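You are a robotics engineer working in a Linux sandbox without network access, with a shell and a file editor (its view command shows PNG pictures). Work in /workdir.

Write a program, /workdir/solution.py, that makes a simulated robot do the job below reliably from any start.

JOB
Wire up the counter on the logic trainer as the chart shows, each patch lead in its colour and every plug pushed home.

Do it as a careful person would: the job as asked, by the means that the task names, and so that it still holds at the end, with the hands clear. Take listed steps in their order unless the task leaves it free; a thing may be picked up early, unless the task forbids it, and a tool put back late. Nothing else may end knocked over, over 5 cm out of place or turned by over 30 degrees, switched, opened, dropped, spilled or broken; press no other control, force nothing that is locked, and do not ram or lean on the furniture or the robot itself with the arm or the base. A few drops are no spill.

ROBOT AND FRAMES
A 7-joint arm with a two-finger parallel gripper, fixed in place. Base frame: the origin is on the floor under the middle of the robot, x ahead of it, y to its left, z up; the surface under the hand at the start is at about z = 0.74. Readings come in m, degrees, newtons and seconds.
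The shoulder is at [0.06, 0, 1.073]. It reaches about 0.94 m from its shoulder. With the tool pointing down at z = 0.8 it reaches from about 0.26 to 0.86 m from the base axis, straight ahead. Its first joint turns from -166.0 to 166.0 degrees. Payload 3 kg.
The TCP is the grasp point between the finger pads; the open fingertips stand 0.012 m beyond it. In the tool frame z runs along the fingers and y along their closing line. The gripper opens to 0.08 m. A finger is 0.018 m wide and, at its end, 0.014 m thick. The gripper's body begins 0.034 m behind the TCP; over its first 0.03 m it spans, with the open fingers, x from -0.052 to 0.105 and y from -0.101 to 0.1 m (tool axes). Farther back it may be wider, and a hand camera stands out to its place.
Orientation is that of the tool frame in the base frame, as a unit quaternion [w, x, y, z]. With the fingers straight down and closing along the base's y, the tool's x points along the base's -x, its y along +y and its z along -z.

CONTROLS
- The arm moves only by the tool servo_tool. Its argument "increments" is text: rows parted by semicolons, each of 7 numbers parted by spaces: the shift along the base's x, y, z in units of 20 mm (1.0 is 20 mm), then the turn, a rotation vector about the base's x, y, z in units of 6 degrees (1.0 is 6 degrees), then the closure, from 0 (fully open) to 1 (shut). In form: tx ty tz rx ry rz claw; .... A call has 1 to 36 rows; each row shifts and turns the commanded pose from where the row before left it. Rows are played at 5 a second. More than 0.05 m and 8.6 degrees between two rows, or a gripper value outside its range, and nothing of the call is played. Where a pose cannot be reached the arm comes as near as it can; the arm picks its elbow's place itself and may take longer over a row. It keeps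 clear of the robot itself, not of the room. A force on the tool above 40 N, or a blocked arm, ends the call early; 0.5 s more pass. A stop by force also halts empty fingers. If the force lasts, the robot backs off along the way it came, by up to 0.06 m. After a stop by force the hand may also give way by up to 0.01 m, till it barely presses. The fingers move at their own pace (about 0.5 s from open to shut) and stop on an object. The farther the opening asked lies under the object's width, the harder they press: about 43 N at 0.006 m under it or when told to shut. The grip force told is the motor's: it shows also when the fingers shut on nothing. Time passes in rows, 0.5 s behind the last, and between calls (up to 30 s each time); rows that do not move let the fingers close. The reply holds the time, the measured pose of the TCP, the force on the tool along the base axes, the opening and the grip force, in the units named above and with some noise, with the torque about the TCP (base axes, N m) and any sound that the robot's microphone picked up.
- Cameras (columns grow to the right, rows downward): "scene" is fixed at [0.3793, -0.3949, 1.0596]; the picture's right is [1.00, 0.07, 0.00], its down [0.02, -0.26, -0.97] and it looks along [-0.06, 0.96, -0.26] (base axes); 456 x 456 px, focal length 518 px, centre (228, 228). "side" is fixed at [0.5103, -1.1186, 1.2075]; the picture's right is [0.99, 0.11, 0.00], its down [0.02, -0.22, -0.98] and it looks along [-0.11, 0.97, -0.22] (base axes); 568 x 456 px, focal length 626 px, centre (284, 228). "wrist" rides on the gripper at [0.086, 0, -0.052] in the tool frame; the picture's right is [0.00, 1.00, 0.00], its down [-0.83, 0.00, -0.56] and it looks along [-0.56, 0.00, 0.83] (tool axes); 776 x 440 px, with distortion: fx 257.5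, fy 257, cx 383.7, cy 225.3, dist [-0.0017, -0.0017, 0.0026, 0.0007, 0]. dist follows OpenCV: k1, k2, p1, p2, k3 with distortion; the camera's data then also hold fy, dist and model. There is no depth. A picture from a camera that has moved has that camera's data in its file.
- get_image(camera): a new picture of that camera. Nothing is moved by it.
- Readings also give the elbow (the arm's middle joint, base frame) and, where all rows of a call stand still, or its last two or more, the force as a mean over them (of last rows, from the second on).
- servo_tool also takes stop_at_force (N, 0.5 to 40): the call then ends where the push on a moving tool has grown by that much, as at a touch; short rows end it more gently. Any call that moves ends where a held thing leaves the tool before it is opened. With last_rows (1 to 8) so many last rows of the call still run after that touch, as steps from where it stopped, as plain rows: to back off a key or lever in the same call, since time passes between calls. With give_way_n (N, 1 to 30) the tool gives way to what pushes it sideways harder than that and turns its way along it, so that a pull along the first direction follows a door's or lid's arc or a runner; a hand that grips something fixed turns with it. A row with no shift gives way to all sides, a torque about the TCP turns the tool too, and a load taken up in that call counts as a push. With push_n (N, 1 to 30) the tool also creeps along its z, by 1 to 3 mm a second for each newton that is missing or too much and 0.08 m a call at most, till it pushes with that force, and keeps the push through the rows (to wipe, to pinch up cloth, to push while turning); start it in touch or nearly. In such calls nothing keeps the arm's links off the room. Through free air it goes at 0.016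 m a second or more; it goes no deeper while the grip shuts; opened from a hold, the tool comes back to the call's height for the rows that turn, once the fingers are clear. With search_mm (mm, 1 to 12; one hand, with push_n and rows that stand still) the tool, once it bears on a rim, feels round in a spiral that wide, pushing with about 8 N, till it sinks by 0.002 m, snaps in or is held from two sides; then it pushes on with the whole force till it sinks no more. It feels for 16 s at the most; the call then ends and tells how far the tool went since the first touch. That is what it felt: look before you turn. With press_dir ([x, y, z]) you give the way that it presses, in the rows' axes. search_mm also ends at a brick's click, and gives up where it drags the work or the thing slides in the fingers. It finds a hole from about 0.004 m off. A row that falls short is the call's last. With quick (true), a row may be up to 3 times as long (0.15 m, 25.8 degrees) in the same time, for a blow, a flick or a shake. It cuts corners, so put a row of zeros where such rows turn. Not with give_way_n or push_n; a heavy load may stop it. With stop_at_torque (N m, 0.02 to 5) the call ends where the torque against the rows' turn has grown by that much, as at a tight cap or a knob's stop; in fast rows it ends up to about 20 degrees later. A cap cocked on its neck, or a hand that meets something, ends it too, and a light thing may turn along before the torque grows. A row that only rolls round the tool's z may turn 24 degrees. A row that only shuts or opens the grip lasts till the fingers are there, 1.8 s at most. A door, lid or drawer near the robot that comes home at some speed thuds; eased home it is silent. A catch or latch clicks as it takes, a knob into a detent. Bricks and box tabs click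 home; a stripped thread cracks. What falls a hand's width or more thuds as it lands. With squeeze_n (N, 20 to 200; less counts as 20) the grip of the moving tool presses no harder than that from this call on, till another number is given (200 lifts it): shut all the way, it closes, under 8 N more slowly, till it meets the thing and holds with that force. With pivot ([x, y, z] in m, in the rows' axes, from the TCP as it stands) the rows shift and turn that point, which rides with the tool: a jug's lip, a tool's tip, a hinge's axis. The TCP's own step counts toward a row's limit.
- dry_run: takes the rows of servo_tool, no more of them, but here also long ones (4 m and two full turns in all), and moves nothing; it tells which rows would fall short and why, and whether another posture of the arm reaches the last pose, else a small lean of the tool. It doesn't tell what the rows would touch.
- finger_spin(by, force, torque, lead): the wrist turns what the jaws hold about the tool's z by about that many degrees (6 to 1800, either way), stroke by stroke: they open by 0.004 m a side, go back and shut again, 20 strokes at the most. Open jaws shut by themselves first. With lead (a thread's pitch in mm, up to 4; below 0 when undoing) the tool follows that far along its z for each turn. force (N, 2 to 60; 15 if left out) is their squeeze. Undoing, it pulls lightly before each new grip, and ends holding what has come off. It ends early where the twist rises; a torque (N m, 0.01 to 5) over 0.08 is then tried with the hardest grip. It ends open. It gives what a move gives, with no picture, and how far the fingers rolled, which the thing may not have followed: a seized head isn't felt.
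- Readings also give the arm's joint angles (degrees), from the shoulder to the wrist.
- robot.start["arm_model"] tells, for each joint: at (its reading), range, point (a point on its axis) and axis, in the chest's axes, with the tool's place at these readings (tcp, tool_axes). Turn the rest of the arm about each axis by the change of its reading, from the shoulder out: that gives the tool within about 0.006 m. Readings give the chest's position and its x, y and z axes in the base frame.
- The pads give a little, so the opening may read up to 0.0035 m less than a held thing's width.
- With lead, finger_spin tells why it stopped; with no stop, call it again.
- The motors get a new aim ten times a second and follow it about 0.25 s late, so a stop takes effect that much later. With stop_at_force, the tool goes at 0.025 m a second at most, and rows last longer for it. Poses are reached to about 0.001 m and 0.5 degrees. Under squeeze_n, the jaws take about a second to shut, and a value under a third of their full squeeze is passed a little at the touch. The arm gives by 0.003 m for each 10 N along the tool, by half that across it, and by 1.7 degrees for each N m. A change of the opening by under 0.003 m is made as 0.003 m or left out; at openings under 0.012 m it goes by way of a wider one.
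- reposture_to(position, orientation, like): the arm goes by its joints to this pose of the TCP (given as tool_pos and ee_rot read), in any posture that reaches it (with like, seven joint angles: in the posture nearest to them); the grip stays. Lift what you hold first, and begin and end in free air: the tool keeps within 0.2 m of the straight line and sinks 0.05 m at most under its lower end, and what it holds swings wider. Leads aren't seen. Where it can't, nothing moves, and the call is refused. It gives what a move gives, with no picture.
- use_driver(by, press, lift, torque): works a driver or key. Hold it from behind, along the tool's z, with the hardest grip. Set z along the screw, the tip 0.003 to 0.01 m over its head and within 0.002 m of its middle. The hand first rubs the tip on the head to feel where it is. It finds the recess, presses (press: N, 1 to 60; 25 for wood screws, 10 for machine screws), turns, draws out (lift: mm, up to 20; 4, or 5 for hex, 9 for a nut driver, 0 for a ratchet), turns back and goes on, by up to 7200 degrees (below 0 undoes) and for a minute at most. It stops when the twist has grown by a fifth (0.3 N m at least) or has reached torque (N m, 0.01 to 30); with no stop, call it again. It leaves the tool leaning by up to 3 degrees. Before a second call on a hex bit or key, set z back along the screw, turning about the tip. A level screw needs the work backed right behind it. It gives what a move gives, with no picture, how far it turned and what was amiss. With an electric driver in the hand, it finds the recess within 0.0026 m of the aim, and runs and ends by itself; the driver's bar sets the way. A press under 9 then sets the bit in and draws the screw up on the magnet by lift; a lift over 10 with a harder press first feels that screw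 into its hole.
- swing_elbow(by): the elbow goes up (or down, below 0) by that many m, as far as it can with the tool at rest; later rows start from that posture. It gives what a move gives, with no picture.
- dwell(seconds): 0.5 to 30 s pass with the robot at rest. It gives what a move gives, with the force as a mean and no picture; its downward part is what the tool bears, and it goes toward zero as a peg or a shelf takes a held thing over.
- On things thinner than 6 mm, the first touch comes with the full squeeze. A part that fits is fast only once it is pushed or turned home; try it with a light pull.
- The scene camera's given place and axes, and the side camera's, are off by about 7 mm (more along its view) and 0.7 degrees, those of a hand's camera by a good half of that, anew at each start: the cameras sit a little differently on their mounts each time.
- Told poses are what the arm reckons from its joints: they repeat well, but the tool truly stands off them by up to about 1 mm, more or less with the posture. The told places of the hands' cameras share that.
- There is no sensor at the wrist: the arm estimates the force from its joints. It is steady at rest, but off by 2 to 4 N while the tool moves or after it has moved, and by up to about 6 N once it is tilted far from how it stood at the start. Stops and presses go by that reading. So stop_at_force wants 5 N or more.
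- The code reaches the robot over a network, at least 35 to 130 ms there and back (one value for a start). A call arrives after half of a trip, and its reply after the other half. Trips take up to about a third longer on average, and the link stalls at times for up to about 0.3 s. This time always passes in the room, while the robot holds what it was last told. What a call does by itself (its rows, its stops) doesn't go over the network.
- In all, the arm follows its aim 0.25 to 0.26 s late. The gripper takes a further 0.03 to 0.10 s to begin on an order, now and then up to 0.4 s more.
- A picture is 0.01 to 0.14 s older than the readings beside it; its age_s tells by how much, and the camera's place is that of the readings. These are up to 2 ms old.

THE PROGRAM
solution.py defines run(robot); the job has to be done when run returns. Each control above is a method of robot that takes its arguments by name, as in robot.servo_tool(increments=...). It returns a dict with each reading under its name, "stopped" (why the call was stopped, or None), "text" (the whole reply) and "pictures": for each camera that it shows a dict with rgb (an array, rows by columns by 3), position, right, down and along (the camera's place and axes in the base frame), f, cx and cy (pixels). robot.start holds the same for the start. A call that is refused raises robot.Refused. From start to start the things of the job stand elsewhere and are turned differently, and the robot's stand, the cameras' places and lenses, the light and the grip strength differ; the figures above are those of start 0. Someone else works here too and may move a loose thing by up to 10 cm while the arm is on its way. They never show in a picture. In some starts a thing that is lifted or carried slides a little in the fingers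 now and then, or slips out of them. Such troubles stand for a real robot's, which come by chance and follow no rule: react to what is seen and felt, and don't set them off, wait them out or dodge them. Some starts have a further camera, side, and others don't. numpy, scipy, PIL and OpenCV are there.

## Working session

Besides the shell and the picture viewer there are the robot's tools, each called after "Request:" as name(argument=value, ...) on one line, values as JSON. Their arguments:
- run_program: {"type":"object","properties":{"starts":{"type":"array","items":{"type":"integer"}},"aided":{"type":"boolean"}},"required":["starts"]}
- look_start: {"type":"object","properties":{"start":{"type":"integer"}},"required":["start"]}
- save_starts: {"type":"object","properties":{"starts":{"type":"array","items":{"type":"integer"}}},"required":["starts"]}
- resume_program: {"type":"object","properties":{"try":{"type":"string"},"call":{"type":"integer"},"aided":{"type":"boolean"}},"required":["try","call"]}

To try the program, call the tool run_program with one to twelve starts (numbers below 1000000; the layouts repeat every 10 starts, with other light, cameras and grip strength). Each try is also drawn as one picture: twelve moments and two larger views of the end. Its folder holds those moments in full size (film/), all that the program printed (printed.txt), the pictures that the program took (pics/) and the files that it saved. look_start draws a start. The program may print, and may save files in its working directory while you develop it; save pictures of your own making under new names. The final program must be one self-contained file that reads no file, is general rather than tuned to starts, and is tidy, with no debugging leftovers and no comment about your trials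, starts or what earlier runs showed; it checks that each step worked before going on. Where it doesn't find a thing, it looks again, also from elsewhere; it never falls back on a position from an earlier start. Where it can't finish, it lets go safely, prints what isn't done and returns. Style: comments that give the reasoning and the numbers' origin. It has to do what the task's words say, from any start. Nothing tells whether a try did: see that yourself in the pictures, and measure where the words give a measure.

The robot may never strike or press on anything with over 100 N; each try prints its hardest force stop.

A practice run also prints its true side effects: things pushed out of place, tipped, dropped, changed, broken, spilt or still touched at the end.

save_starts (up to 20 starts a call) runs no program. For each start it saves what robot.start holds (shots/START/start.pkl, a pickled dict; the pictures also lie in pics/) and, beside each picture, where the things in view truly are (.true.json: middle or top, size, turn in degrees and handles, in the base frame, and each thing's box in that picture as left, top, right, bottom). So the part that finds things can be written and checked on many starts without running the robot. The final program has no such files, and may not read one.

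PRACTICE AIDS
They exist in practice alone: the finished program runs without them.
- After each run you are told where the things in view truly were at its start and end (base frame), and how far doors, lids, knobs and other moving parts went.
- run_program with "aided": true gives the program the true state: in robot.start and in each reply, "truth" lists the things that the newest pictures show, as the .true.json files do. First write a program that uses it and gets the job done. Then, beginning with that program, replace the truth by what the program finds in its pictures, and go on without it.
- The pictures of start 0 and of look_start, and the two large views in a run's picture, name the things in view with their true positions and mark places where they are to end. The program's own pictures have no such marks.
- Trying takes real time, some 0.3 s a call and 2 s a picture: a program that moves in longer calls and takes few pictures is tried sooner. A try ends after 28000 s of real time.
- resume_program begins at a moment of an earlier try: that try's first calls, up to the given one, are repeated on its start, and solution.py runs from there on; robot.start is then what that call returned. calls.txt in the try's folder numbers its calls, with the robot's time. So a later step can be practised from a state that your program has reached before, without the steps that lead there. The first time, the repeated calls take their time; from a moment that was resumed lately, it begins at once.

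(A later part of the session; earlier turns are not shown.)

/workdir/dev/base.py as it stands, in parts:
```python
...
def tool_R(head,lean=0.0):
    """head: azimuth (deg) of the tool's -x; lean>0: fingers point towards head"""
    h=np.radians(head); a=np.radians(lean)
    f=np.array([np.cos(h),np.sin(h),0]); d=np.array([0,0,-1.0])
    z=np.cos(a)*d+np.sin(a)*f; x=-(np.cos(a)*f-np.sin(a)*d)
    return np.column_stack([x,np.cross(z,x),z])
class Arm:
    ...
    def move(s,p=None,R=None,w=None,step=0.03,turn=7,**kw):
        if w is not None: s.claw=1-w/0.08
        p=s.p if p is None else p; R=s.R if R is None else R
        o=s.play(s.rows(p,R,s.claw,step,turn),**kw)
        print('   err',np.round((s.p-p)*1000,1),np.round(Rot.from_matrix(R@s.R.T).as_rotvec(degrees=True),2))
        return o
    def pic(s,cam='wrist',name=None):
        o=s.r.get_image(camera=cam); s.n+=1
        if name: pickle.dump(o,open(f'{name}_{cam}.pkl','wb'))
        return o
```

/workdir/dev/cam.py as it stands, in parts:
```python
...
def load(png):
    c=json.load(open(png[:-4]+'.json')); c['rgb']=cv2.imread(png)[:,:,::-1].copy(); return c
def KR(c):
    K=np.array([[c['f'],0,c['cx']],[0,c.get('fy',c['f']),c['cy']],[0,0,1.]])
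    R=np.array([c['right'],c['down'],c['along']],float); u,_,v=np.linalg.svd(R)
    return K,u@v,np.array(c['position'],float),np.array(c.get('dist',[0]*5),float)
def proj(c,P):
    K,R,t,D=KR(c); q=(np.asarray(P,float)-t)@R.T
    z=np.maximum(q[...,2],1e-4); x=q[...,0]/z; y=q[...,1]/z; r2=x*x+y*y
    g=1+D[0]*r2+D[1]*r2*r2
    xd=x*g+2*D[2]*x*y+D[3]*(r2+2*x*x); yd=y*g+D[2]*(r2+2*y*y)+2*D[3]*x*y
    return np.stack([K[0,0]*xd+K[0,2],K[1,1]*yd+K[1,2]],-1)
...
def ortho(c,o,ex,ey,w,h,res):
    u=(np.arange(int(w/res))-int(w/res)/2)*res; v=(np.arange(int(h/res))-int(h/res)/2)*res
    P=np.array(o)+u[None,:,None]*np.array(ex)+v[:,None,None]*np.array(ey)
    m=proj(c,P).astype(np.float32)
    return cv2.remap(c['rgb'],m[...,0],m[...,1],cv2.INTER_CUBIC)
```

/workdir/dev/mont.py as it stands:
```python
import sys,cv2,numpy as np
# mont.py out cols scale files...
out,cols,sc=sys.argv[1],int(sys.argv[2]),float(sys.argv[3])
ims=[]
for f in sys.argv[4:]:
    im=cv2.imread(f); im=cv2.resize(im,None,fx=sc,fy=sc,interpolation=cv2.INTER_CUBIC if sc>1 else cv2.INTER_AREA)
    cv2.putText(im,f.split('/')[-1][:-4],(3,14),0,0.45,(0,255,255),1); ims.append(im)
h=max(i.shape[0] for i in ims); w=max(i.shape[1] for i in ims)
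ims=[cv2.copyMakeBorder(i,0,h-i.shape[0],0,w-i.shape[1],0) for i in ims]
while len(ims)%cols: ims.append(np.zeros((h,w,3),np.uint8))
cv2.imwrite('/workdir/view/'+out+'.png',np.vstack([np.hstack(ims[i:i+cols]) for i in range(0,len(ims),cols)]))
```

Request:
run_program(starts=[0])

```text
start 0: the program ran to its end; ended at 21 s after 28 calls; force stops 0; side effects: lt white b is still touched; picture: runs/003_start0/film.png
truly, at the start (base frame, m): white patch lead middle [0.444, 0.257, 0.742]; white patch plug middle [0.381, 0.189, 0.746], turned -32.0 degrees; white patch plug middle [0.411, 0.17, 0.746], turned -32.0 degrees; black patch lead middle [0.271, 0.685, 0.742]; black patch plug middle [0.204, 0.625, 0.746], turned -28.0 degrees; black patch plug middle [0.236, 0.608, 0.746], turned -28.0 degrees; red patch lead middle [0.179, 0.688, 0.742]; red patch plug middle [0.089, 0.666, 0.746], turned -65.0 degrees; red patch plug middle [0.104, 0.633, 0.746], turned -65.0 degrees; yellow patch lead middle [0.562, 0.406, 0.742]; yellow patch plug middle [0.486, 0.353, 0.746], turned -45.0 degrees; yellow patch plug middle [0.512, 0.328, 0.746], turned -45.0 degrees; green patch lead middle [0.083, 0.481, 0.742]; green patch plug middle [0.16, 0.429, 0.746], turned 67.0 degrees; green patch plug middle [0.174, 0.462, 0.746], turned 67.0 degrees; blue patch lead middle [0.331, 0.258, 0.742]
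truly, at the end (base frame, m): white patch lead middle [0.487, -0.188, 0.915]; white patch plug middle [0.5, -0.226, 0.764], turned 102.0 degrees; white patch plug middle [0.417, -0.149, 1.023], turned -90.0 degrees; black patch lead middle [0.271, 0.685, 0.742]; black patch plug middle [0.204, 0.625, 0.746], turned -28.0 degrees; red patch lead middle [0.179, 0.688, 0.742]; red patch plug middle [0.089, 0.666, 0.746], turned -65.0 degrees; red patch plug middle [0.104, 0.633, 0.746], turned -65.0 degrees; yellow patch lead middle [0.562, 0.406, 0.742]; yellow patch plug middle [0.486, 0.353, 0.746], turned -45.0 degrees; yellow patch plug middle [0.512, 0.328, 0.746], turned -45.0 degrees; green patch lead middle [0.083, 0.481, 0.742]; green patch plug middle [0.16, 0.429, 0.746], turned 67.0 degrees; green patch plug middle [0.174, 0.462, 0.746], turned 67.0 degrees; blue patch lead middle [0.331, 0.258, 0.742]; blue patch plug middle [0.299, 0.345, 0.746], turned -149.0 degrees
, 0.0] T [-0.01, 0.05, 0.13] w 0.0296 0.0 q [34.6, 21.9, -4.4, 153.7, 17.7, 4.6, -45.5] stop stopped in row 5: the force on the tool changed by as much as was asked; the commanded pose now lies on the row's line, as far along as the tool got pics [] 1.8s
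time_s: 5.7
tool_pos: [0.412, 0.172, 0.7524]
ee_rot: [0.0, -0.488, 0.873, -0.002]
ft_force: [0.4, -0.6, 0.0]
torque: [-0.01, 0.05, 0.13]
width: 0.0296
grasp_force: 0.0
joint angles: [34.6, 21.9, -4.4, 153.7, 17.7, 4.6, -45.5]
elbow: [0.223, 0.105, 1.3361]
joints allow a turn about the tool's z of: [200.0, -230.0]
chest position: [0.0001, 0.0, 1.073]
chest axes: [[1.0, 0.0, -0.0001], [0.0, 1.0, 0.0], [0.0001, 0.0, 1.0]]
stopped in row 5: the force on the tool changed by as much as was asked; the commanded pose now lies on the row's line, as far along as the tool got
   err [-0.1  0.3  6.4] [ 0.2   0.11 -0.41]
[0.2, -0.8, 0.3]
t 7.5 p [0.412, 0.1718, 0.7534] F [0.1, 0.4, 0.4] T [-0.11, 0.08, 0.11] w 0.0296 0.1 q [34.9, 21.7, -4.6, 153.8, 17.8, 4.7, -45.0] stop None pics [] 0.7s
   err [ 0.  -0.2  0. ] [0.14 0.21 0.1 ]
t 9.4 p [0.4118, 0.1723, 0.7532] F [-0.3, 0.6, -0.2] T [-0.12, 0.06, 0.1] w 0.0109 18.8 q [33.8, 21.7, -3.6, 153.8, 18.1, 4.5, -45.6] stop None pics [] 2.5s
   err [-0.2  0.5 -0.2] [-0.26 -0.01 -0.1 ]
t 10.7 p [0.4115, 0.1716, 0.8331] F [-0.6, 1.2, -0.5] T [-0.05, 0.08, -0.02] w 0.0109 19.1 q [43.6, 5.0, -16.6, 157.5, 4.0, 18.0, -34.8] stop None pics [] 2.3s
   err [-0.3 -0.7 -0.1] [ 0.21 -0.14  0.  ]
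t 12.0 p [0.4115, 0.1719, 0.914] F [-1.1, 0.4, -1.0] T [-0.13, 0.03, -0.04] w 0.0109 18.6 q [42.0, -10.6, -17.0, 157.3, -5.2, 32.8, -28.3] stop None pics [] 2.3s
   err [0.  0.3 0.9] [-0.36 -0.07  0.  ]
t 14.2 p [0.4112, 0.1716, 1.094] F [-0.6, 0.5, 0.0] T [-0.15, -0.11, 0.16] w 0.0109 18.4 q [41.0, -29.6, -13.4, 143.9, -7.4, 65.2, -25.5] stop None pics [] 4.2s
   err [-0.3 -0.3  0. ] [0.14 0.21 0.  ]
t 16.7 p [0.421, -0.0004, 1.0996] F [-0.1, 1.3, 0.1] T [-0.28, 0.2, 0.1] w 0.0109 19.0 q [19.0, -36.4, -16.7, 147.4, -10.6, 68.3, 9.5] stop None pics [] 5.8s
   err [ 1.  -0.4 -0.4] [ 0.11 -0.11  0.11]
t 18.9 p [0.4201, 0.0008, 1.1009] F [-0.2, 0.4, 1.8] T [-0.29, 0.19, 0.24] w 0.0109 18.3 q [21.2, -4.3, -20.7, 118.5, -0.5, 110.4, 1.3] stop None pics [] 4.2s
   err [0.1 0.8 0.9] [-0.11  0.08  0.04]
t 21.0 p [0.42, -0.1493, 1.0298] F [-0.9, 0.8, -0.3] T [-0.02, 0.02, 0.16] w 0.0109 19.0 q [10.6, -29.1, -32.3, 150.0, -18.1, 56.7, -8.3] stop None pics [] 4.4s
   err [ 0.   0.7 -0.2] [-0.11 -0.11 -0.23]
```

```bash
cd /workdir/runs/003_start0/pics; ls *.png | tr '\n' ' '; python3 /workdir/dev/mont.py a 3 1.2 0[1-9]*_scene.png;  python3 /workdir/dev/mont.py b 2 1 010_wrist.png 015_wrist.png 018_wrist.png 024_wrist.png
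```

```text
000_scene.png 000_side.png 000_wrist.png 002_wrist.png 004_wrist.png 009_wrist.png 011_wrist.png 013_wrist.png 015_scene.png 017_wrist.png 018_scene.png 020_wrist.png 021_scene.png 023_wrist.png 024_scene.png 026_wrist.png 027_scene.png 029_wrist.png 030_scene.png [ WARN:0@0.006] global loadsave.cpp:275 findDecoder imread_('010_wrist.png'): can't open/read file: check file path/integrity
Traceback (most recent call last):
  File "/workdir/dev/mont.py", line 6, in <module>
    im=cv2.imread(f); im=cv2.resize(im,None,fx=sc,fy=sc,interpolation=cv2.INTER_CUBIC if sc>1 else cv2.INTER_AREA)
                         ~~~~~~~~~~^^^^^^^^^^^^^^^^^^^^^^^^^^^^^^^^^^^^^^^^^^^^^^^^^^^^^^^^^^^^^^^^^^^^^^^^^^^^^^^
cv2.error: OpenCV(4.12.0) /io/opencv/modules/imgproc/src/resize.cpp:4208: error: (-215:Assertion failed) !ssize.empty() in function 'resize'
```

View /workdir/view/a.png

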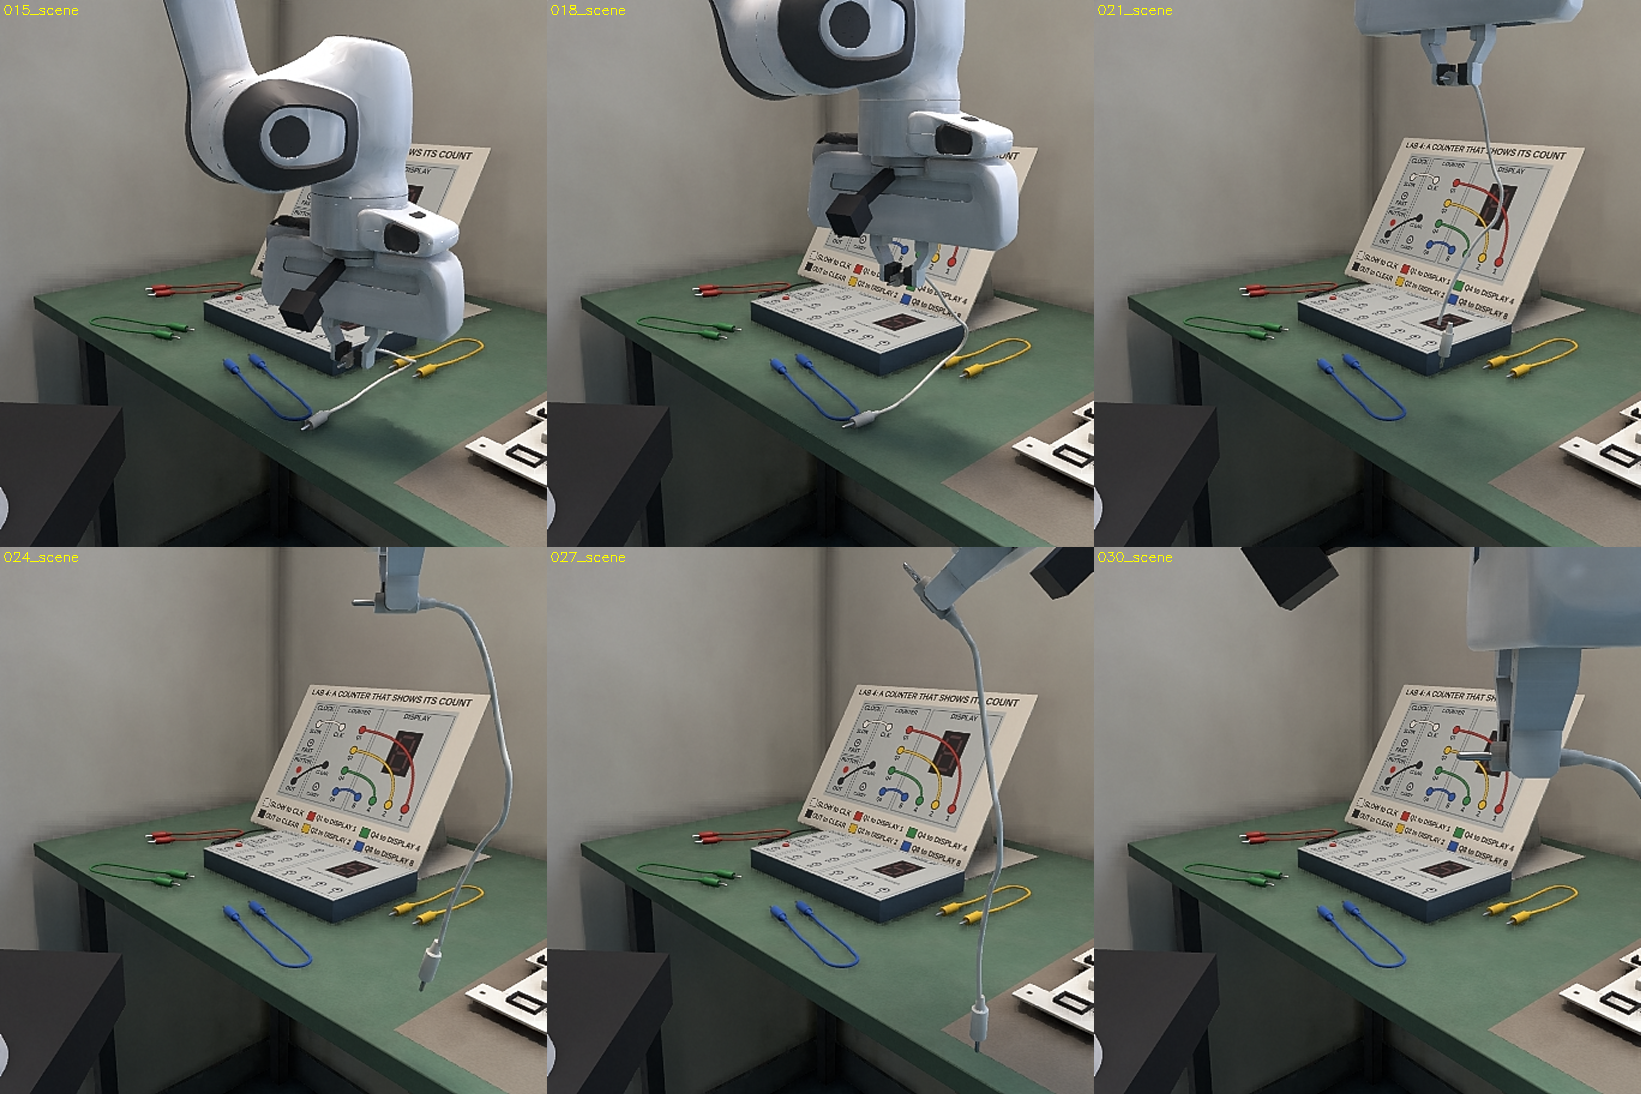

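View /workdir/view/b.png

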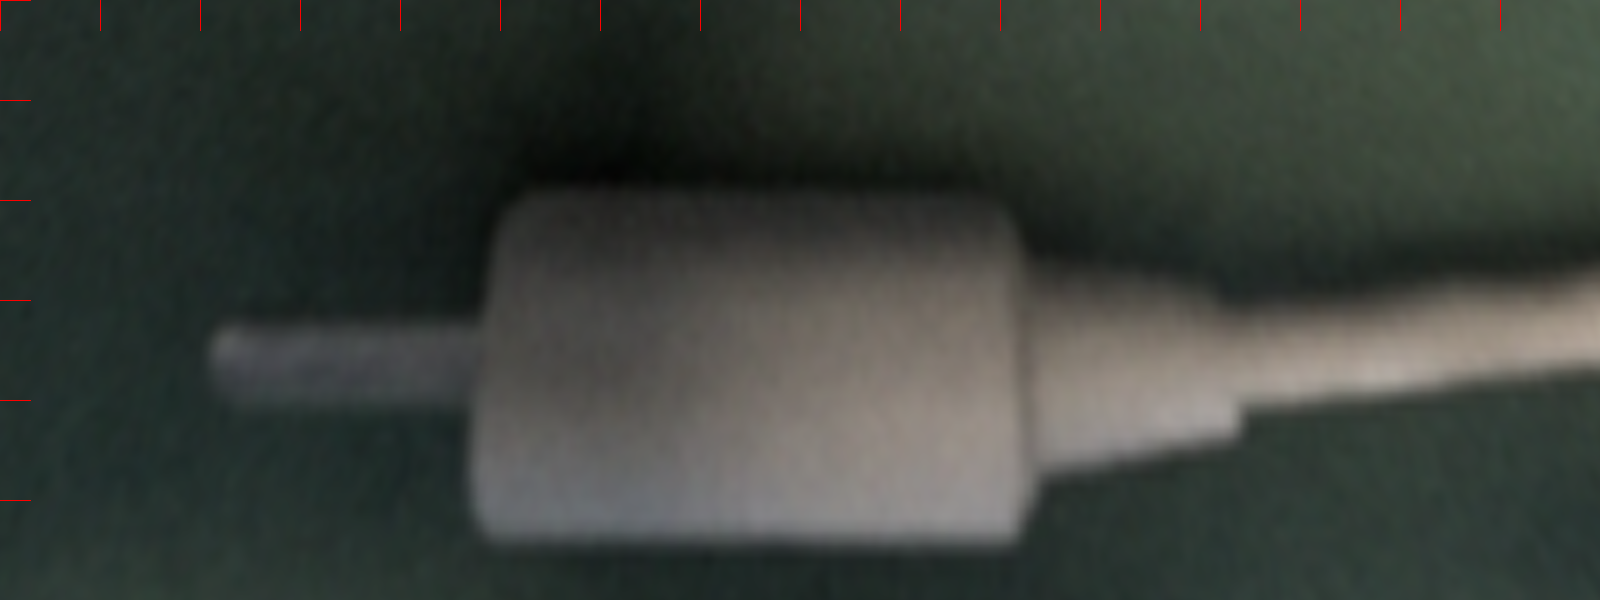

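```bash
cd /workdir/runs/003_start0/pics; python3 /workdir/dev/mont.py b 2 1 004_wrist.png 011_wrist.png 013_wrist.png 026_wrist.png
```

```text
(no output)
```

View /workdir/view/b.png

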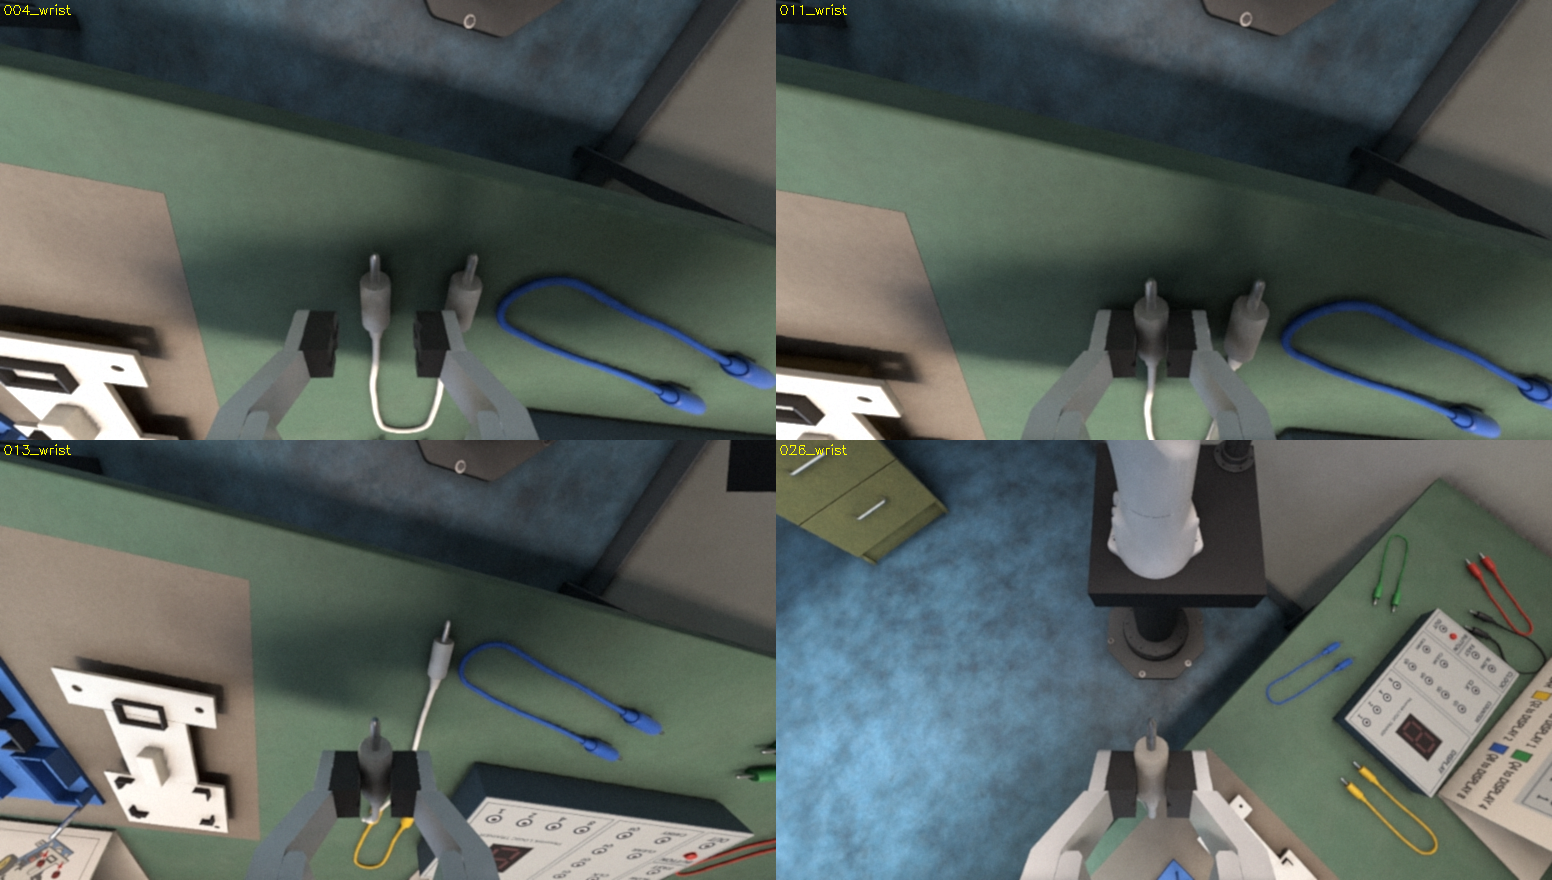

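```bash
cd /workdir/dev; cat > e3.py <<'EOF'
def run(robot):
    a=Arm(robot)
    c=np.array([0.361,0.46,0.774]); ex=np.array([.707,-.707,0]); ey=np.array([.707,.707,0])
    a.move(w=0.0)
    for (x,y,h,head,lean) in [(0,0.03,0.15,45,-30),(0,0.0,0.15,45,0),(0.06,0,0.12,100,-15),(-0.06,0,0.12,-10,-15),(0.0,0.0,0.16,-45,-25),(0.07,0.02,0.09,45,-30),(-0.07,0.02,0.09,45,-30),(0,0,0.16,135,-25)]:
        a.move(c+x*ex+y*ey+[0,0,h],tool_R(head,lean)); a.pic()
    for (x,y,h,head,lean) in [(0,-0.05,0.2,45,0),(0.0,0.03,0.27,45,10)]:
        a.move(c+x*ex+y*ey+[0,0,h],tool_R(head,lean)); a.pic()
EOF
sed -i "s/        o=s.r.get_image(camera=cam); s.n+=1/        o=s.r.get_image(camera=cam); s.n+=1; print('PIC',cam,o['tool_pos'],o['ee_rot'],o['pictures'][cam]['position'])/" base.py
cat base.py e3.py > ../solution.py
```

```text
(no output)
```

Request:
run_program(starts=[0,10], aided=true)

```text
start 0: the program crashed; ended at 3 s after 3 calls; force stops 0; side effects: none; picture: runs/004_start0/film.png
truly, at the start (base frame, m): white patch lead middle [0.444, 0.257, 0.742]; white patch plug middle [0.381, 0.189, 0.746], turned -32.0 degrees; white patch plug middle [0.411, 0.17, 0.746], turned -32.0 degrees; black patch lead middle [0.271, 0.685, 0.742]; black patch plug middle [0.204, 0.625, 0.746], turned -28.0 degrees; black patch plug middle [0.236, 0.608, 0.746], turned -28.0 degrees; red patch lead middle [0.179, 0.688, 0.742]; red patch plug middle [0.089, 0.666, 0.746], turned -65.0 degrees; red patch plug middle [0.104, 0.633, 0.746], turned -65.0 degrees; yellow patch lead middle [0.562, 0.406, 0.742]; yellow patch plug middle [0.486, 0.353, 0.746], turned -45.0 degrees; yellow patch plug middle [0.512, 0.328, 0.746], turned -45.0 degrees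; green patch lead middle [0.083, 0.481, 0.742]; green patch plug middle [0.16, 0.429, 0.746], turned 67.0 degrees; green patch plug middle [0.174, 0.462, 0.746], turned 67.0 degrees; blue patch lead middle [0.331, 0.258, 0.742]
truly, at the end (base frame, m): white patch lead middle [0.444, 0.257, 0.742]; white patch plug middle [0.381, 0.189, 0.746], turned -32.0 degrees; white patch plug middle [0.411, 0.17, 0.746], turned -32.0 degrees; black patch lead middle [0.271, 0.685, 0.742]; black patch plug middle [0.204, 0.625, 0.746], turned -28.0 degrees; black patch plug middle [0.236, 0.608, 0.746], turned -28.0 degrees; red patch lead middle [0.179, 0.688, 0.742]; red patch plug middle [0.089, 0.666, 0.746], turned -65.0 degrees; red patch plug middle [0.104, 0.633, 0.746], turned -65.0 degrees; yellow patch lead middle [0.562, 0.406, 0.742]; yellow patch plug middle [0.486, 0.353, 0.746], turned -45.0 degrees; yellow patch plug middle [0.512, 0.328, 0.746], turned -45.0 degrees; green patch lead middle [0.083, 0.481, 0.742]; green patch plug middle [0.16, 0.429, 0.746], turned 67.0 degrees; green patch plug middle [0.174, 0.462, 0.746], turned 67.0 degrees; blue patch lead middle [0.331, 0.258, 0.742]
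t 1.2 p [0.3611, 0.324, 1.0818] F [-0.1, 0.0, 0.0] T [-0.01, 0.0, 0.0] w 0.0 33.6 q [47.1, -18.6, 0.0, 137.0, 0.0, 61.6, 47.1] stop None pics [] 1.0s
   err [-0.1  0.1  0.1] [0. 0. 0.]
t 3.4 p [0.3815, 0.4812, 0.9243] F [0.1, 1.0, 1.6] T [-0.08, 0.22, 0.18] w 0.0 32.8 q [50.5, 32.8, 4.9, 91.5, 2.7, 85.4, 9.4] stop None pics [] 1.8s
   err [-0.7 -0.   0.3] [-0.07 -0.15 -0.01]
Traceback (most recent call last):
  File "solution.py", line 44, in run
    a.move(c+x*ex+y*ey+[0,0,h],tool_R(head,lean)); a.pic()
                                                   ~~~~~^^
  File "solution.py", line 36, in pic
    o=s.r.get_image(camera=cam); s.n+=1; print('PIC',cam,o['tool_pos'],o['ee_rot'],o['pictures'][cam]['position'])
                                                         ~^^^^^^^^^^^^
KeyError: 'tool_pos'

start 10: the program crashed; ended at 4 s after 3 calls; force stops 0; side effects: none; picture: runs/004_start10/film.png
truly, at the start (base frame, m): white patch lead middle [0.444, 0.257, 0.742]; white patch plug middle [0.381, 0.189, 0.746], turned -32.0 degrees; white patch plug middle [0.411, 0.17, 0.746], turned -32.0 degrees; black patch lead middle [0.271, 0.685, 0.742]; black patch plug middle [0.204, 0.625, 0.746], turned -28.0 degrees; black patch plug middle [0.236, 0.608, 0.746], turned -28.0 degrees; red patch lead middle [0.179, 0.688, 0.742]; red patch plug middle [0.089, 0.666, 0.746], turned -65.0 degrees; red patch plug middle [0.104, 0.633, 0.746], turned -65.0 degrees; yellow patch lead middle [0.562, 0.406, 0.742]; yellow patch plug middle [0.486, 0.353, 0.746], turned -45.0 degrees; yellow patch plug middle [0.512, 0.328, 0.746], turned -45.0 degrees; green patch lead middle [0.083, 0.481, 0.742]; green patch plug middle [0.16, 0.429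, 0.746], turned 67.0 degrees; green patch plug middle [0.174, 0.462, 0.746], turned 67.0 degrees; blue patch lead middle [0.331, 0.258, 0.742]
truly, at the end (base frame, m): white patch lead middle [0.444, 0.257, 0.742]; white patch plug middle [0.381, 0.189, 0.746], turned -32.0 degrees; white patch plug middle [0.411, 0.17, 0.746], turned -32.0 degrees; black patch lead middle [0.271, 0.685, 0.742]; black patch plug middle [0.204, 0.625, 0.746], turned -28.0 degrees; black patch plug middle [0.236, 0.608, 0.746], turned -28.0 degrees; red patch lead middle [0.179, 0.688, 0.742]; red patch plug middle [0.089, 0.666, 0.746], turned -65.0 degrees; red patch plug middle [0.104, 0.633, 0.746], turned -65.0 degrees; yellow patch lead middle [0.562, 0.406, 0.742]; yellow patch plug middle [0.486, 0.353, 0.746], turned -45.0 degrees; yellow patch plug middle [0.512, 0.328, 0.746], turned -45.0 degrees; green patch lead middle [0.083, 0.481, 0.742]; green patch plug middle [0.16, 0.429, 0.746], turned 67.0 degrees; green patch plug middle [0.174, 0.462, 0.746], turned 67.0 degrees; blue patch lead middle [0.331, 0.258, 0.742]
t 1.2 p [0.1966, 0.4164, 1.0498] F [0.1, 0.0, 0.0] T [-0.01, 0.0, 0.0] w 0.0 29.3 q [71.8, -17.4, 0.0, 140.8, 0.0, 56.6, 71.8] stop None pics [] 0.9s
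   err [0.  0.  0.2] [0. 0. 0.]
t 4.2 p [0.3818, 0.4815, 0.9245] F [-2.3, 1.6, -2.2] T [-0.29, -0.05, 0.26] w 0.0 29.7 q [60.0, 32.6, -6.6, 91.7, 7.8, 85.4, 5.7] stop None pics [] 2.3s
   err [-0.4  0.3  0.5] [-0.33  0.1  -0.12]
Traceback (most recent call last):
  File "solution.py", line 44, in run
    a.move(c+x*ex+y*ey+[0,0,h],tool_R(head,lean)); a.pic()
                                                   ~~~~~^^
  File "solution.py", line 36, in pic
    o=s.r.get_image(camera=cam); s.n+=1; print('PIC',cam,o['tool_pos'],o['ee_rot'],o['pictures'][cam]['position'])
                                                         ~^^^^^^^^^^^^
KeyError: 'tool_pos'
```

```bash
cd /workdir/dev; sed -i "s/; print('PIC',cam,o\['tool_pos'\],o\['ee_rot'\],o\['pictures'\]\[cam\]\['position'\])//" base.py
sed -i "1i _log=open('log.txt','w',buffering=1)\ndef print(*a): _log.write(' '.join(str(x) for x in a)+'\\\\n')" base.py; head -3 base.py
cat base.py e3.py > ../solution.py
```

```text
_log=open('log.txt','w',buffering=1)
def print(*a): _log.write(' '.join(str(x) for x in a)+'\n')
import numpy as np, cv2, pickle, time
```

Request:
run_program(starts=[0,10], aided=true)

```text
start 0: the program ran to its end; ended at 27 s after 21 calls; force stops 0; side effects: none; picture: runs/005_start0/film.png
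truly, at the start (base frame, m): white patch lead middle [0.444, 0.257, 0.742]; white patch plug middle [0.381, 0.189, 0.746], turned -32.0 degrees; white patch plug middle [0.411, 0.17, 0.746], turned -32.0 degrees; black patch lead middle [0.271, 0.685, 0.742]; black patch plug middle [0.204, 0.625, 0.746], turned -28.0 degrees; black patch plug middle [0.236, 0.608, 0.746], turned -28.0 degrees; red patch lead middle [0.179, 0.688, 0.742]; red patch plug middle [0.089, 0.666, 0.746], turned -65.0 degrees; red patch plug middle [0.104, 0.633, 0.746], turned -65.0 degrees; yellow patch lead middle [0.562, 0.406, 0.742]; yellow patch plug middle [0.486, 0.353, 0.746], turned -45.0 degrees; yellow patch plug middle [0.512, 0.328, 0.746], turned -45.0 degrees; green patch lead middle [0.083, 0.481, 0.742]; green patch plug middle [0.16, 0.429, 0.746], turned 67.0 degrees; green patch plug middle [0.174, 0.462, 0.746], turned 67.0 degrees; blue patch lead middle [0.331, 0.258, 0.742]
truly, at the end (base frame, m): white patch lead middle [0.444, 0.257, 0.742]; white patch plug middle [0.381, 0.189, 0.746], turned -32.0 degrees; white patch plug middle [0.411, 0.17, 0.746], turned -32.0 degrees; black patch lead middle [0.271, 0.685, 0.742]; black patch plug middle [0.204, 0.625, 0.746], turned -28.0 degrees; black patch plug middle [0.236, 0.608, 0.746], turned -28.0 degrees; red patch lead middle [0.179, 0.688, 0.742]; red patch plug middle [0.089, 0.666, 0.746], turned -65.0 degrees; red patch plug middle [0.104, 0.633, 0.746], turned -65.0 degrees; yellow patch lead middle [0.562, 0.406, 0.742]; yellow patch plug middle [0.486, 0.353, 0.746], turned -45.0 degrees; yellow patch plug middle [0.512, 0.328, 0.746], turned -45.0 degrees; green patch lead middle [0.083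, 0.481, 0.742]; green patch plug middle [0.16, 0.429, 0.746], turned 67.0 degrees; green patch plug middle [0.174, 0.462, 0.746], turned 67.0 degrees; blue patch lead middle [0.331, 0.258, 0.742]

start 10: the program ran to its end; ended at 28 s after 21 calls; force stops 0; side effects: none; picture: runs/005_start10/film.png
truly, at the start (base frame, m): white patch lead middle [0.444, 0.257, 0.742]; white patch plug middle [0.381, 0.189, 0.746], turned -32.0 degrees; white patch plug middle [0.411, 0.17, 0.746], turned -32.0 degrees; black patch lead middle [0.271, 0.685, 0.742]; black patch plug middle [0.204, 0.625, 0.746], turned -28.0 degrees; black patch plug middle [0.236, 0.608, 0.746], turned -28.0 degrees; red patch lead middle [0.179, 0.688, 0.742]; red patch plug middle [0.089, 0.666, 0.746], turned -65.0 degrees; red patch plug middle [0.104, 0.633, 0.746], turned -65.0 degrees; yellow patch lead middle [0.562, 0.406, 0.742]; yellow patch plug middle [0.486, 0.353, 0.746], turned -45.0 degrees; yellow patch plug middle [0.512, 0.328, 0.746], turned -45.0 degrees; green patch lead middle [0.083, 0.481, 0.742]; green patch plug middle [0.16, 0.429, 0.746], turned 67.0 degrees; green patch plug middle [0.174, 0.462, 0.746], turned 67.0 degrees; blue patch lead middle [0.331, 0.258, 0.742]
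truly, at the end (base frame, m): white patch lead middle [0.444, 0.257, 0.742]; white patch plug middle [0.381, 0.189, 0.746], turned -32.0 degrees; white patch plug middle [0.411, 0.17, 0.746], turned -32.0 degrees; black patch lead middle [0.271, 0.685, 0.742]; black patch plug middle [0.204, 0.625, 0.746], turned -28.0 degrees; black patch plug middle [0.236, 0.608, 0.746], turned -28.0 degrees; red patch lead middle [0.179, 0.688, 0.742]; red patch plug middle [0.089, 0.666, 0.746], turned -65.0 degrees; red patch plug middle [0.104, 0.633, 0.746], turned -65.0 degrees; yellow patch lead middle [0.562, 0.406, 0.742]; yellow patch plug middle [0.486, 0.353, 0.746], turned -45.0 degrees; yellow patch plug middle [0.512, 0.328, 0.746], turned -45.0 degrees; green patch lead middle [0.083, 0.481, 0.742]; green patch plug middle [0.16, 0.429, 0.746], turned 67.0 degrees; green patch plug middle [0.174, 0.462, 0.746], turned 67.0 degrees; blue patch lead middle [0.331, 0.258, 0.742]
```

```bash
cd /workdir/runs/005_start0/pics; python3 /workdir/dev/mont.py a 3 0.8 0*[1-9]_wrist.png
```

```text
(no output)
```

```bash
cd /workdir/dev; cat > ba.py <<'EOF'
from cam import *
import glob,sys
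from scipy.optimize import least_squares
from scipy.spatial.transform import Rotation as Rot
S={'SLOW':(-113,46),'FAST':(-113,12),'OUT':(-113,-55),'CLK':(-58.5,46),'CLEAR':(-58.5,-19),'CARRY':(-58.5,-55),'Q1':(-14.5,46),'Q2':(-14.5,12),'Q4':(-14.5,-21),'Q8':(-14.5,-55),'8':(31.5,-55),'4':(61,-55),'2':(90,-55),'1':(119.5,-55)}
L=np.array(list(S.values()))/1000
def ringT(res,n):
    r=np.hypot(*np.meshgrid(np.arange(-n,n+1),np.arange(-n,n+1)))*res
    return (-np.exp(-((r-0.0062)/0.0012)**2)).astype(np.float32), ((r>0.0036)&(r<0.0088)).astype(np.float32)
def refine(c,P,search=0.005):
    res=0.0002;n=45; T,M=ringT(res,n); w=(2*n+2+2*int(search/res))*res+1e-9
    im=ortho(c,P,[1,0,0],[0,1,0],w,w,res).astype(np.float32).mean(2)
    s=np.nan_to_num(cv2.matchTemplate(im,T,cv2.TM_CCOEFF_NORMED,mask=M),posinf=0,neginf=0)
    j,i=np.unravel_index(s.argmax(),s.shape)
    if min(i,j)==0 or i==s.shape[1]-1 or j==s.shape[0]-1: return P,0
    dx=.5*(s[j,i-1]-s[j,i+1])/(s[j,i-1]+s[j,i+1]-2*s[j,i]); dy=.5*(s[j-1,i]-s[j+1,i])/(s[j-1,i]+s[j+1,i]-2*s[j,i])
    N=im.shape[0]
    return P+np.array([(i+dx+n-N/2)*res,(j+dy+n-N/2)*res,0]),s[j,i]
def world(x,L): 
    c,s=np.cos(x[3]),np.sin(x[3]); return np.c_[x[0]+c*L[:,0]-s*L[:,1],x[1]+s*L[:,0]+c*L[:,1],np.full(len(L),x[2])]
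def fix(c,m):
    K,R,t,D=KR(c); R2=Rot.from_rotvec(m[3:6]).as_matrix()@R
    d=dict(c); d['position']=t+m[:3]@R; d['right'],d['down'],d['along']=R2
    if len(m)>6: d['f']=c['f']*(1+m[6]); d['fy']=c['fy']*(1+m[6]); d['cx']=c['cx']+m[7]*257; d['cy']=c['cy']+m[8]*257
    return d
if __name__=='__main__':
  for run in sys.argv[1:]:
    cs=[load(f) for f in sorted(glob.glob(run+'/pics/*wrist.png'))[1:]]
    x=np.array([0.3645,0.4665,0.774,np.radians(-45.6)]); m=np.zeros(6); LL=L.copy()
    for it in range(3):
        obs=[]
        for k,c in enumerate(cs):
            d=fix(c,m)
            for i,P in enumerate(world(x,LL)):
                Q,s=refine(d,P,0.008 if it==0 else 0.003)
                if s>0.8: obs.append((k,i,*proj(d,Q)))
        obs=np.array(obs); print(len(obs),np.bincount(obs[:,0].astype(int)))
        def f(v):
            W=world(v[:4],v[4:32].reshape(-1,2)); r=[]
            for k,c in enumerate(cs):
                o=obs[obs[:,0]==k]; r.append((proj(fix(c,v[32:]),W[o[:,1].astype(int)])-o[:,2:]).ravel())
            return np.concatenate(r+[(v[4:32]-L.ravel())*100])
        r=least_squares(f,np.r_[x,LL.ravel(),m],loss='soft_l1',x_scale=0.001); x=r.x[:4];LL=r.x[4:32].reshape(-1,2);m=r.x[32:]
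    print('pose',x[:3].round(4),np.degrees(x[3]),'mount',(m[:3]*1000).round(2),np.degrees(m[3:6]).round(2),'rms',r.fun[:-28].std())
    print({k:tuple(float(a) for a in (v*1000).round(1)) for k,v in zip(S,LL)})
    for k in range(len(cs)):
        e=r.fun[:-28].reshape(-1,2)[obs[:,0]==k]; print(k,e.mean(0).round(2),e.std(0).round(2),end='; ')
    r=least_squares(f,np.r_[x,LL.ravel(),m,0,0,0],loss='soft_l1',x_scale=0.001); print('\nwith intr',r.x[:3].round(4),r.x[32:].round(4),r.fun[:-28].std())
EOF
python3 ba.py ../runs/005_start0 ../runs/005_start10
```

```text
122 [14 14 10 14 13 14 13  9 14  7]
122 [14 13 10 14 13 14 13 10 14  7]
122 [14 13 10 14 13 14 13 10 14  7]
pose [0.3593 0.468  0.7735] -45.36588104885374 mount [ 2.37 -0.24  0.03] [-0.6  -0.61  0.27] rms 0.14177833087249278
{'SLOW': (-112.3, 45.1), 'FAST': (-112.3, 12.2), 'OUT': (-112.4, -54.7), 'CLK': (-58.3, 45.2), 'CLEAR': (-58.4, -18.8), 'CARRY': (-58.4, -54.7), 'Q1': (-14.5, 45.2), 'Q2': (-14.5, 12.2), 'Q4': (-14.5, -20.8), 'Q8': (-14.5, -54.7), '8': (31.4, -54.7), '4': (60.4, -54.8), '2': (89.4, -54.8), '1': (118.4, -54.8)}
0 [0.07 0.05] [0.03 0.04]; 1 [0.14 0.09] [0.11 0.07]; 2 [0.1  0.04] [0.08 0.07]; 3 [0.16 0.09] [0.09 0.11]; 4 [-0.07 -0.08] [0.06 0.07]; 5 [-0.24 -0.14] [0.04 0.05]; 6 [-0.23  0.08] [0.07 0.05]; 7 [0.03 0.05] [0.08 0.07]; 8 [ 0.07 -0.11] [0.08 0.09]; 9 [ 0.19 -0.09] [0.05 0.06]; 
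with intr [0.3593 0.4679 0.7735] [ 0.0019 -0.0003  0.0005 -0.0093 -0.0095  0.0052 -0.0025 -0.0034  0.0013] 0.1139388972887633
98 [11 11  7 14 13 10 10  8 10  4]
123 [14 14 10 14 13 14 13 10 14  7]
123 [14 14 10 14 13 14 13 10 14  7]
pose [0.359  0.4686 0.7731] -45.33264508128655 mount [-1.51  1.36  0.08] [-0.33  0.31 -0.22] rms 0.3305484505261052
{'SLOW': (-112.4, 45.1), 'FAST': (-112.4, 12.2), 'OUT': (-112.4, -54.8), 'CLK': (-58.3, 45.2), 'CLEAR': (-58.4, -18.8), 'CARRY': (-58.5, -54.7), 'Q1': (-14.4, 45.2), 'Q2': (-14.5, 12.2), 'Q4': (-14.5, -20.8), 'Q8': (-14.5, -54.7), '8': (31.5, -54.8), '4': (60.5, -54.8), '2': (89.4, -54.8), '1': (118.4, -54.8)}
0 [0.77 0.32] [0.19 0.1 ]; 1 [0.25 0.28] [0.04 0.1 ]; 2 [ 0.12 -0.16] [0.2  0.18]; 3 [-0.01 -0.15] [0.11 0.09]; 4 [-0.3 -0.3] [0.12 0.13]; 5 [-0.1  0.2] [0.22 0.13]; 6 [-0.44 -0.01] [0.09 0.05]; 7 [ 0.45 -0.3 ] [0.06 0.04]; 8 [-0.22 -0.11] [0.12 0.08]; 9 [-0.48 -0.01] [0.07 0.02]; 
with intr [0.359  0.4686 0.7731] [-0.0018  0.0018  0.0001 -0.0026  0.0064 -0.0037 -0.0003 -0.0026  0.0052] 0.3159457432238611
```

```bash
cd /workdir/dev; cat > exp.py <<'EOF'
PC=np.array([0.3588,0.4684,0.7735]); PY=np.radians(-45.35)
EX=np.array([np.cos(PY),np.sin(PY),0]); EY=np.array([-EX[1],EX[0],0]); EZ=np.array([0,0,1.]); HD=np.degrees(PY)+90
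def pan(x,y,z): return PC+(x*EX+y*EY+z*EZ)/1000
def plugs(o,col):
    out=[]
    for t in o['truth']:
        if t['name']==col+' patch plug':
            y,ti=np.radians(t['yaw']),np.radians(t.get('tilt',0))
            out.append((np.array(t['centre']),np.array([np.sin(y)*np.sin(ti),-np.cos(y)*np.sin(ti),np.cos(ti)]),t))
    return out
def inhand(a,col,tag='',o=None):
    ps=plugs(o or a.o,col)
    if not ps: print('##',tag,'not seen'); return
    c,d,t=min(ps,key=lambda q:np.linalg.norm(q[0]-a.p))
    cl=a.R.T@(c-a.p)*1000; dl=a.R.T@d
    print('##',tag,'c',cl.round(1),'d',dl.round(2),'beta',round(np.degrees(np.arctan2(dl[0],dl[2]))),'F',(a.R.T@a.o['ft_force']).round(1),'w',a.o['width'],'|',t['centre'],t['yaw'],t.get('tilt'))
    return c,d
def pick(a,c,az,lean,back,sq=20):
    pd=np.array([np.cos(np.radians(az)),np.sin(np.radians(az)),0])
    R=tool_R(az+180,-lean); l=np.radians(abs(lean))
    h=5*np.sin(l)+8*np.cos(l)+4+0.5
    g=np.array(c)-pd*back/1000; g[2]=0.740+h/1000
    g=g-pd*np.tan(np.radians(lean))*(h-6)/1000*0.5
    a.move(g+[0,0,0.1],R,w=0.028)
    a.move(g+[0,0,0.008],R)
    a.move(g-[0,0,0.006],R,stop_at_force=5,step=0.003)
    a.move(w=0,squeeze_n=sq); a.pic()
    a.move(a.p+[0,0,0.1])
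EOF
cat > e4.py <<'EOF'
def run(robot):
    a=Arm(robot)
    for col,c,az,back in (('white',[0.411,0.170,0.746],-122,2),('green',[0.16,0.429,0.746],-23,11)):
        pick(a,c,az,0,back); inhand(a,col,'picked',a.pic())
        R=tool_R(HD,0); d0=21 if back<5 else 12
        a.move(pan(-58,-85-d0,80),R); a.move(pan(-58,-85-d0,16),R); inhand(a,col,'over',a.pic())
        for i,(d,z) in enumerate([(21,10),(21,7),(20,4),(19,1),(17,-2),(15,-5),(13,-7),(11,-9),(10,-11)]):
            a.move(pan(-58,-85-min(d,d0),z),R,step=0.002); inhand(a,col,f'{d} {z}')
        a.pic(); a.pic('scene')
        a.move(pan(-58,-115,-5),R);a.move(pan(-58,-115,80),R); inhand(a,col,'up',a.pic())
        a.move([0.45,0.0,1.03],tool_R(0,0)); a.pic('scene')
        a.move([0.45,0.15,0.80],tool_R(0,0)); a.move(w=0.03); a.move(a.p+[0,0,0.15])
EOF
cat base.py exp.py e4.py > ../solution.py
```

```text
(no output)
```

Request:
run_program(starts=[0], aided=true)

```text
start 0: the program ran to its end; ended at 72 s after 58 calls; force stops 1, the hardest at 40 N; side effects: none; picture: runs/006_start0/film.png
truly, at the start (base frame, m): white patch lead middle [0.444, 0.257, 0.742]; white patch plug middle [0.381, 0.189, 0.746], turned -32.0 degrees; white patch plug middle [0.411, 0.17, 0.746], turned -32.0 degrees; black patch lead middle [0.271, 0.685, 0.742]; black patch plug middle [0.204, 0.625, 0.746], turned -28.0 degrees; black patch plug middle [0.236, 0.608, 0.746], turned -28.0 degrees; red patch lead middle [0.179, 0.688, 0.742]; red patch plug middle [0.089, 0.666, 0.746], turned -65.0 degrees; red patch plug middle [0.104, 0.633, 0.746], turned -65.0 degrees; yellow patch lead middle [0.562, 0.406, 0.742]; yellow patch plug middle [0.486, 0.353, 0.746], turned -45.0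 degrees; yellow patch plug middle [0.512, 0.328, 0.746], turned -45.0 degrees; green patch lead middle [0.083, 0.481, 0.742]; green patch plug middle [0.16, 0.429, 0.746], turned 67.0 degrees; green patch plug middle [0.174, 0.462, 0.746], turned 67.0 degrees; blue patch lead middle [0.331, 0.258, 0.742]
truly, at the end (base frame, m): white patch lead middle [0.548, 0.124, 0.758]; white patch plug middle [0.519, 0.014, 0.746], turned 153.0 degrees; white patch plug middle [0.453, 0.131, 0.748], turned 113.0 degrees; black patch lead middle [0.271, 0.685, 0.742]; black patch plug middle [0.204, 0.625, 0.746], turned -28.0 degrees; red patch lead middle [0.179, 0.688, 0.742]; red patch plug middle [0.089, 0.666, 0.746], turned -65.0 degrees; red patch plug middle [0.104, 0.633, 0.746], turned -65.0 degrees; yellow patch lead middle [0.562, 0.406, 0.742]; yellow patch plug middle [0.486, 0.353, 0.746], turned -45.0 degrees; yellow patch plug middle [0.512, 0.328, 0.746], turned -45.0 degrees; green patch lead middle [0.544, 0.136, 0.765]; green patch plug middle [0.439, 0.149, 0.749], turned -101.0 degrees; green patch plug middle [0.513, 0.041, 0.748], turned -40.0 degrees; blue patch lead middle [0.334, 0.261, 0.743]; blue patch plug middle [0.299, 0.348, 0.746], turned -147.0 degrees
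```

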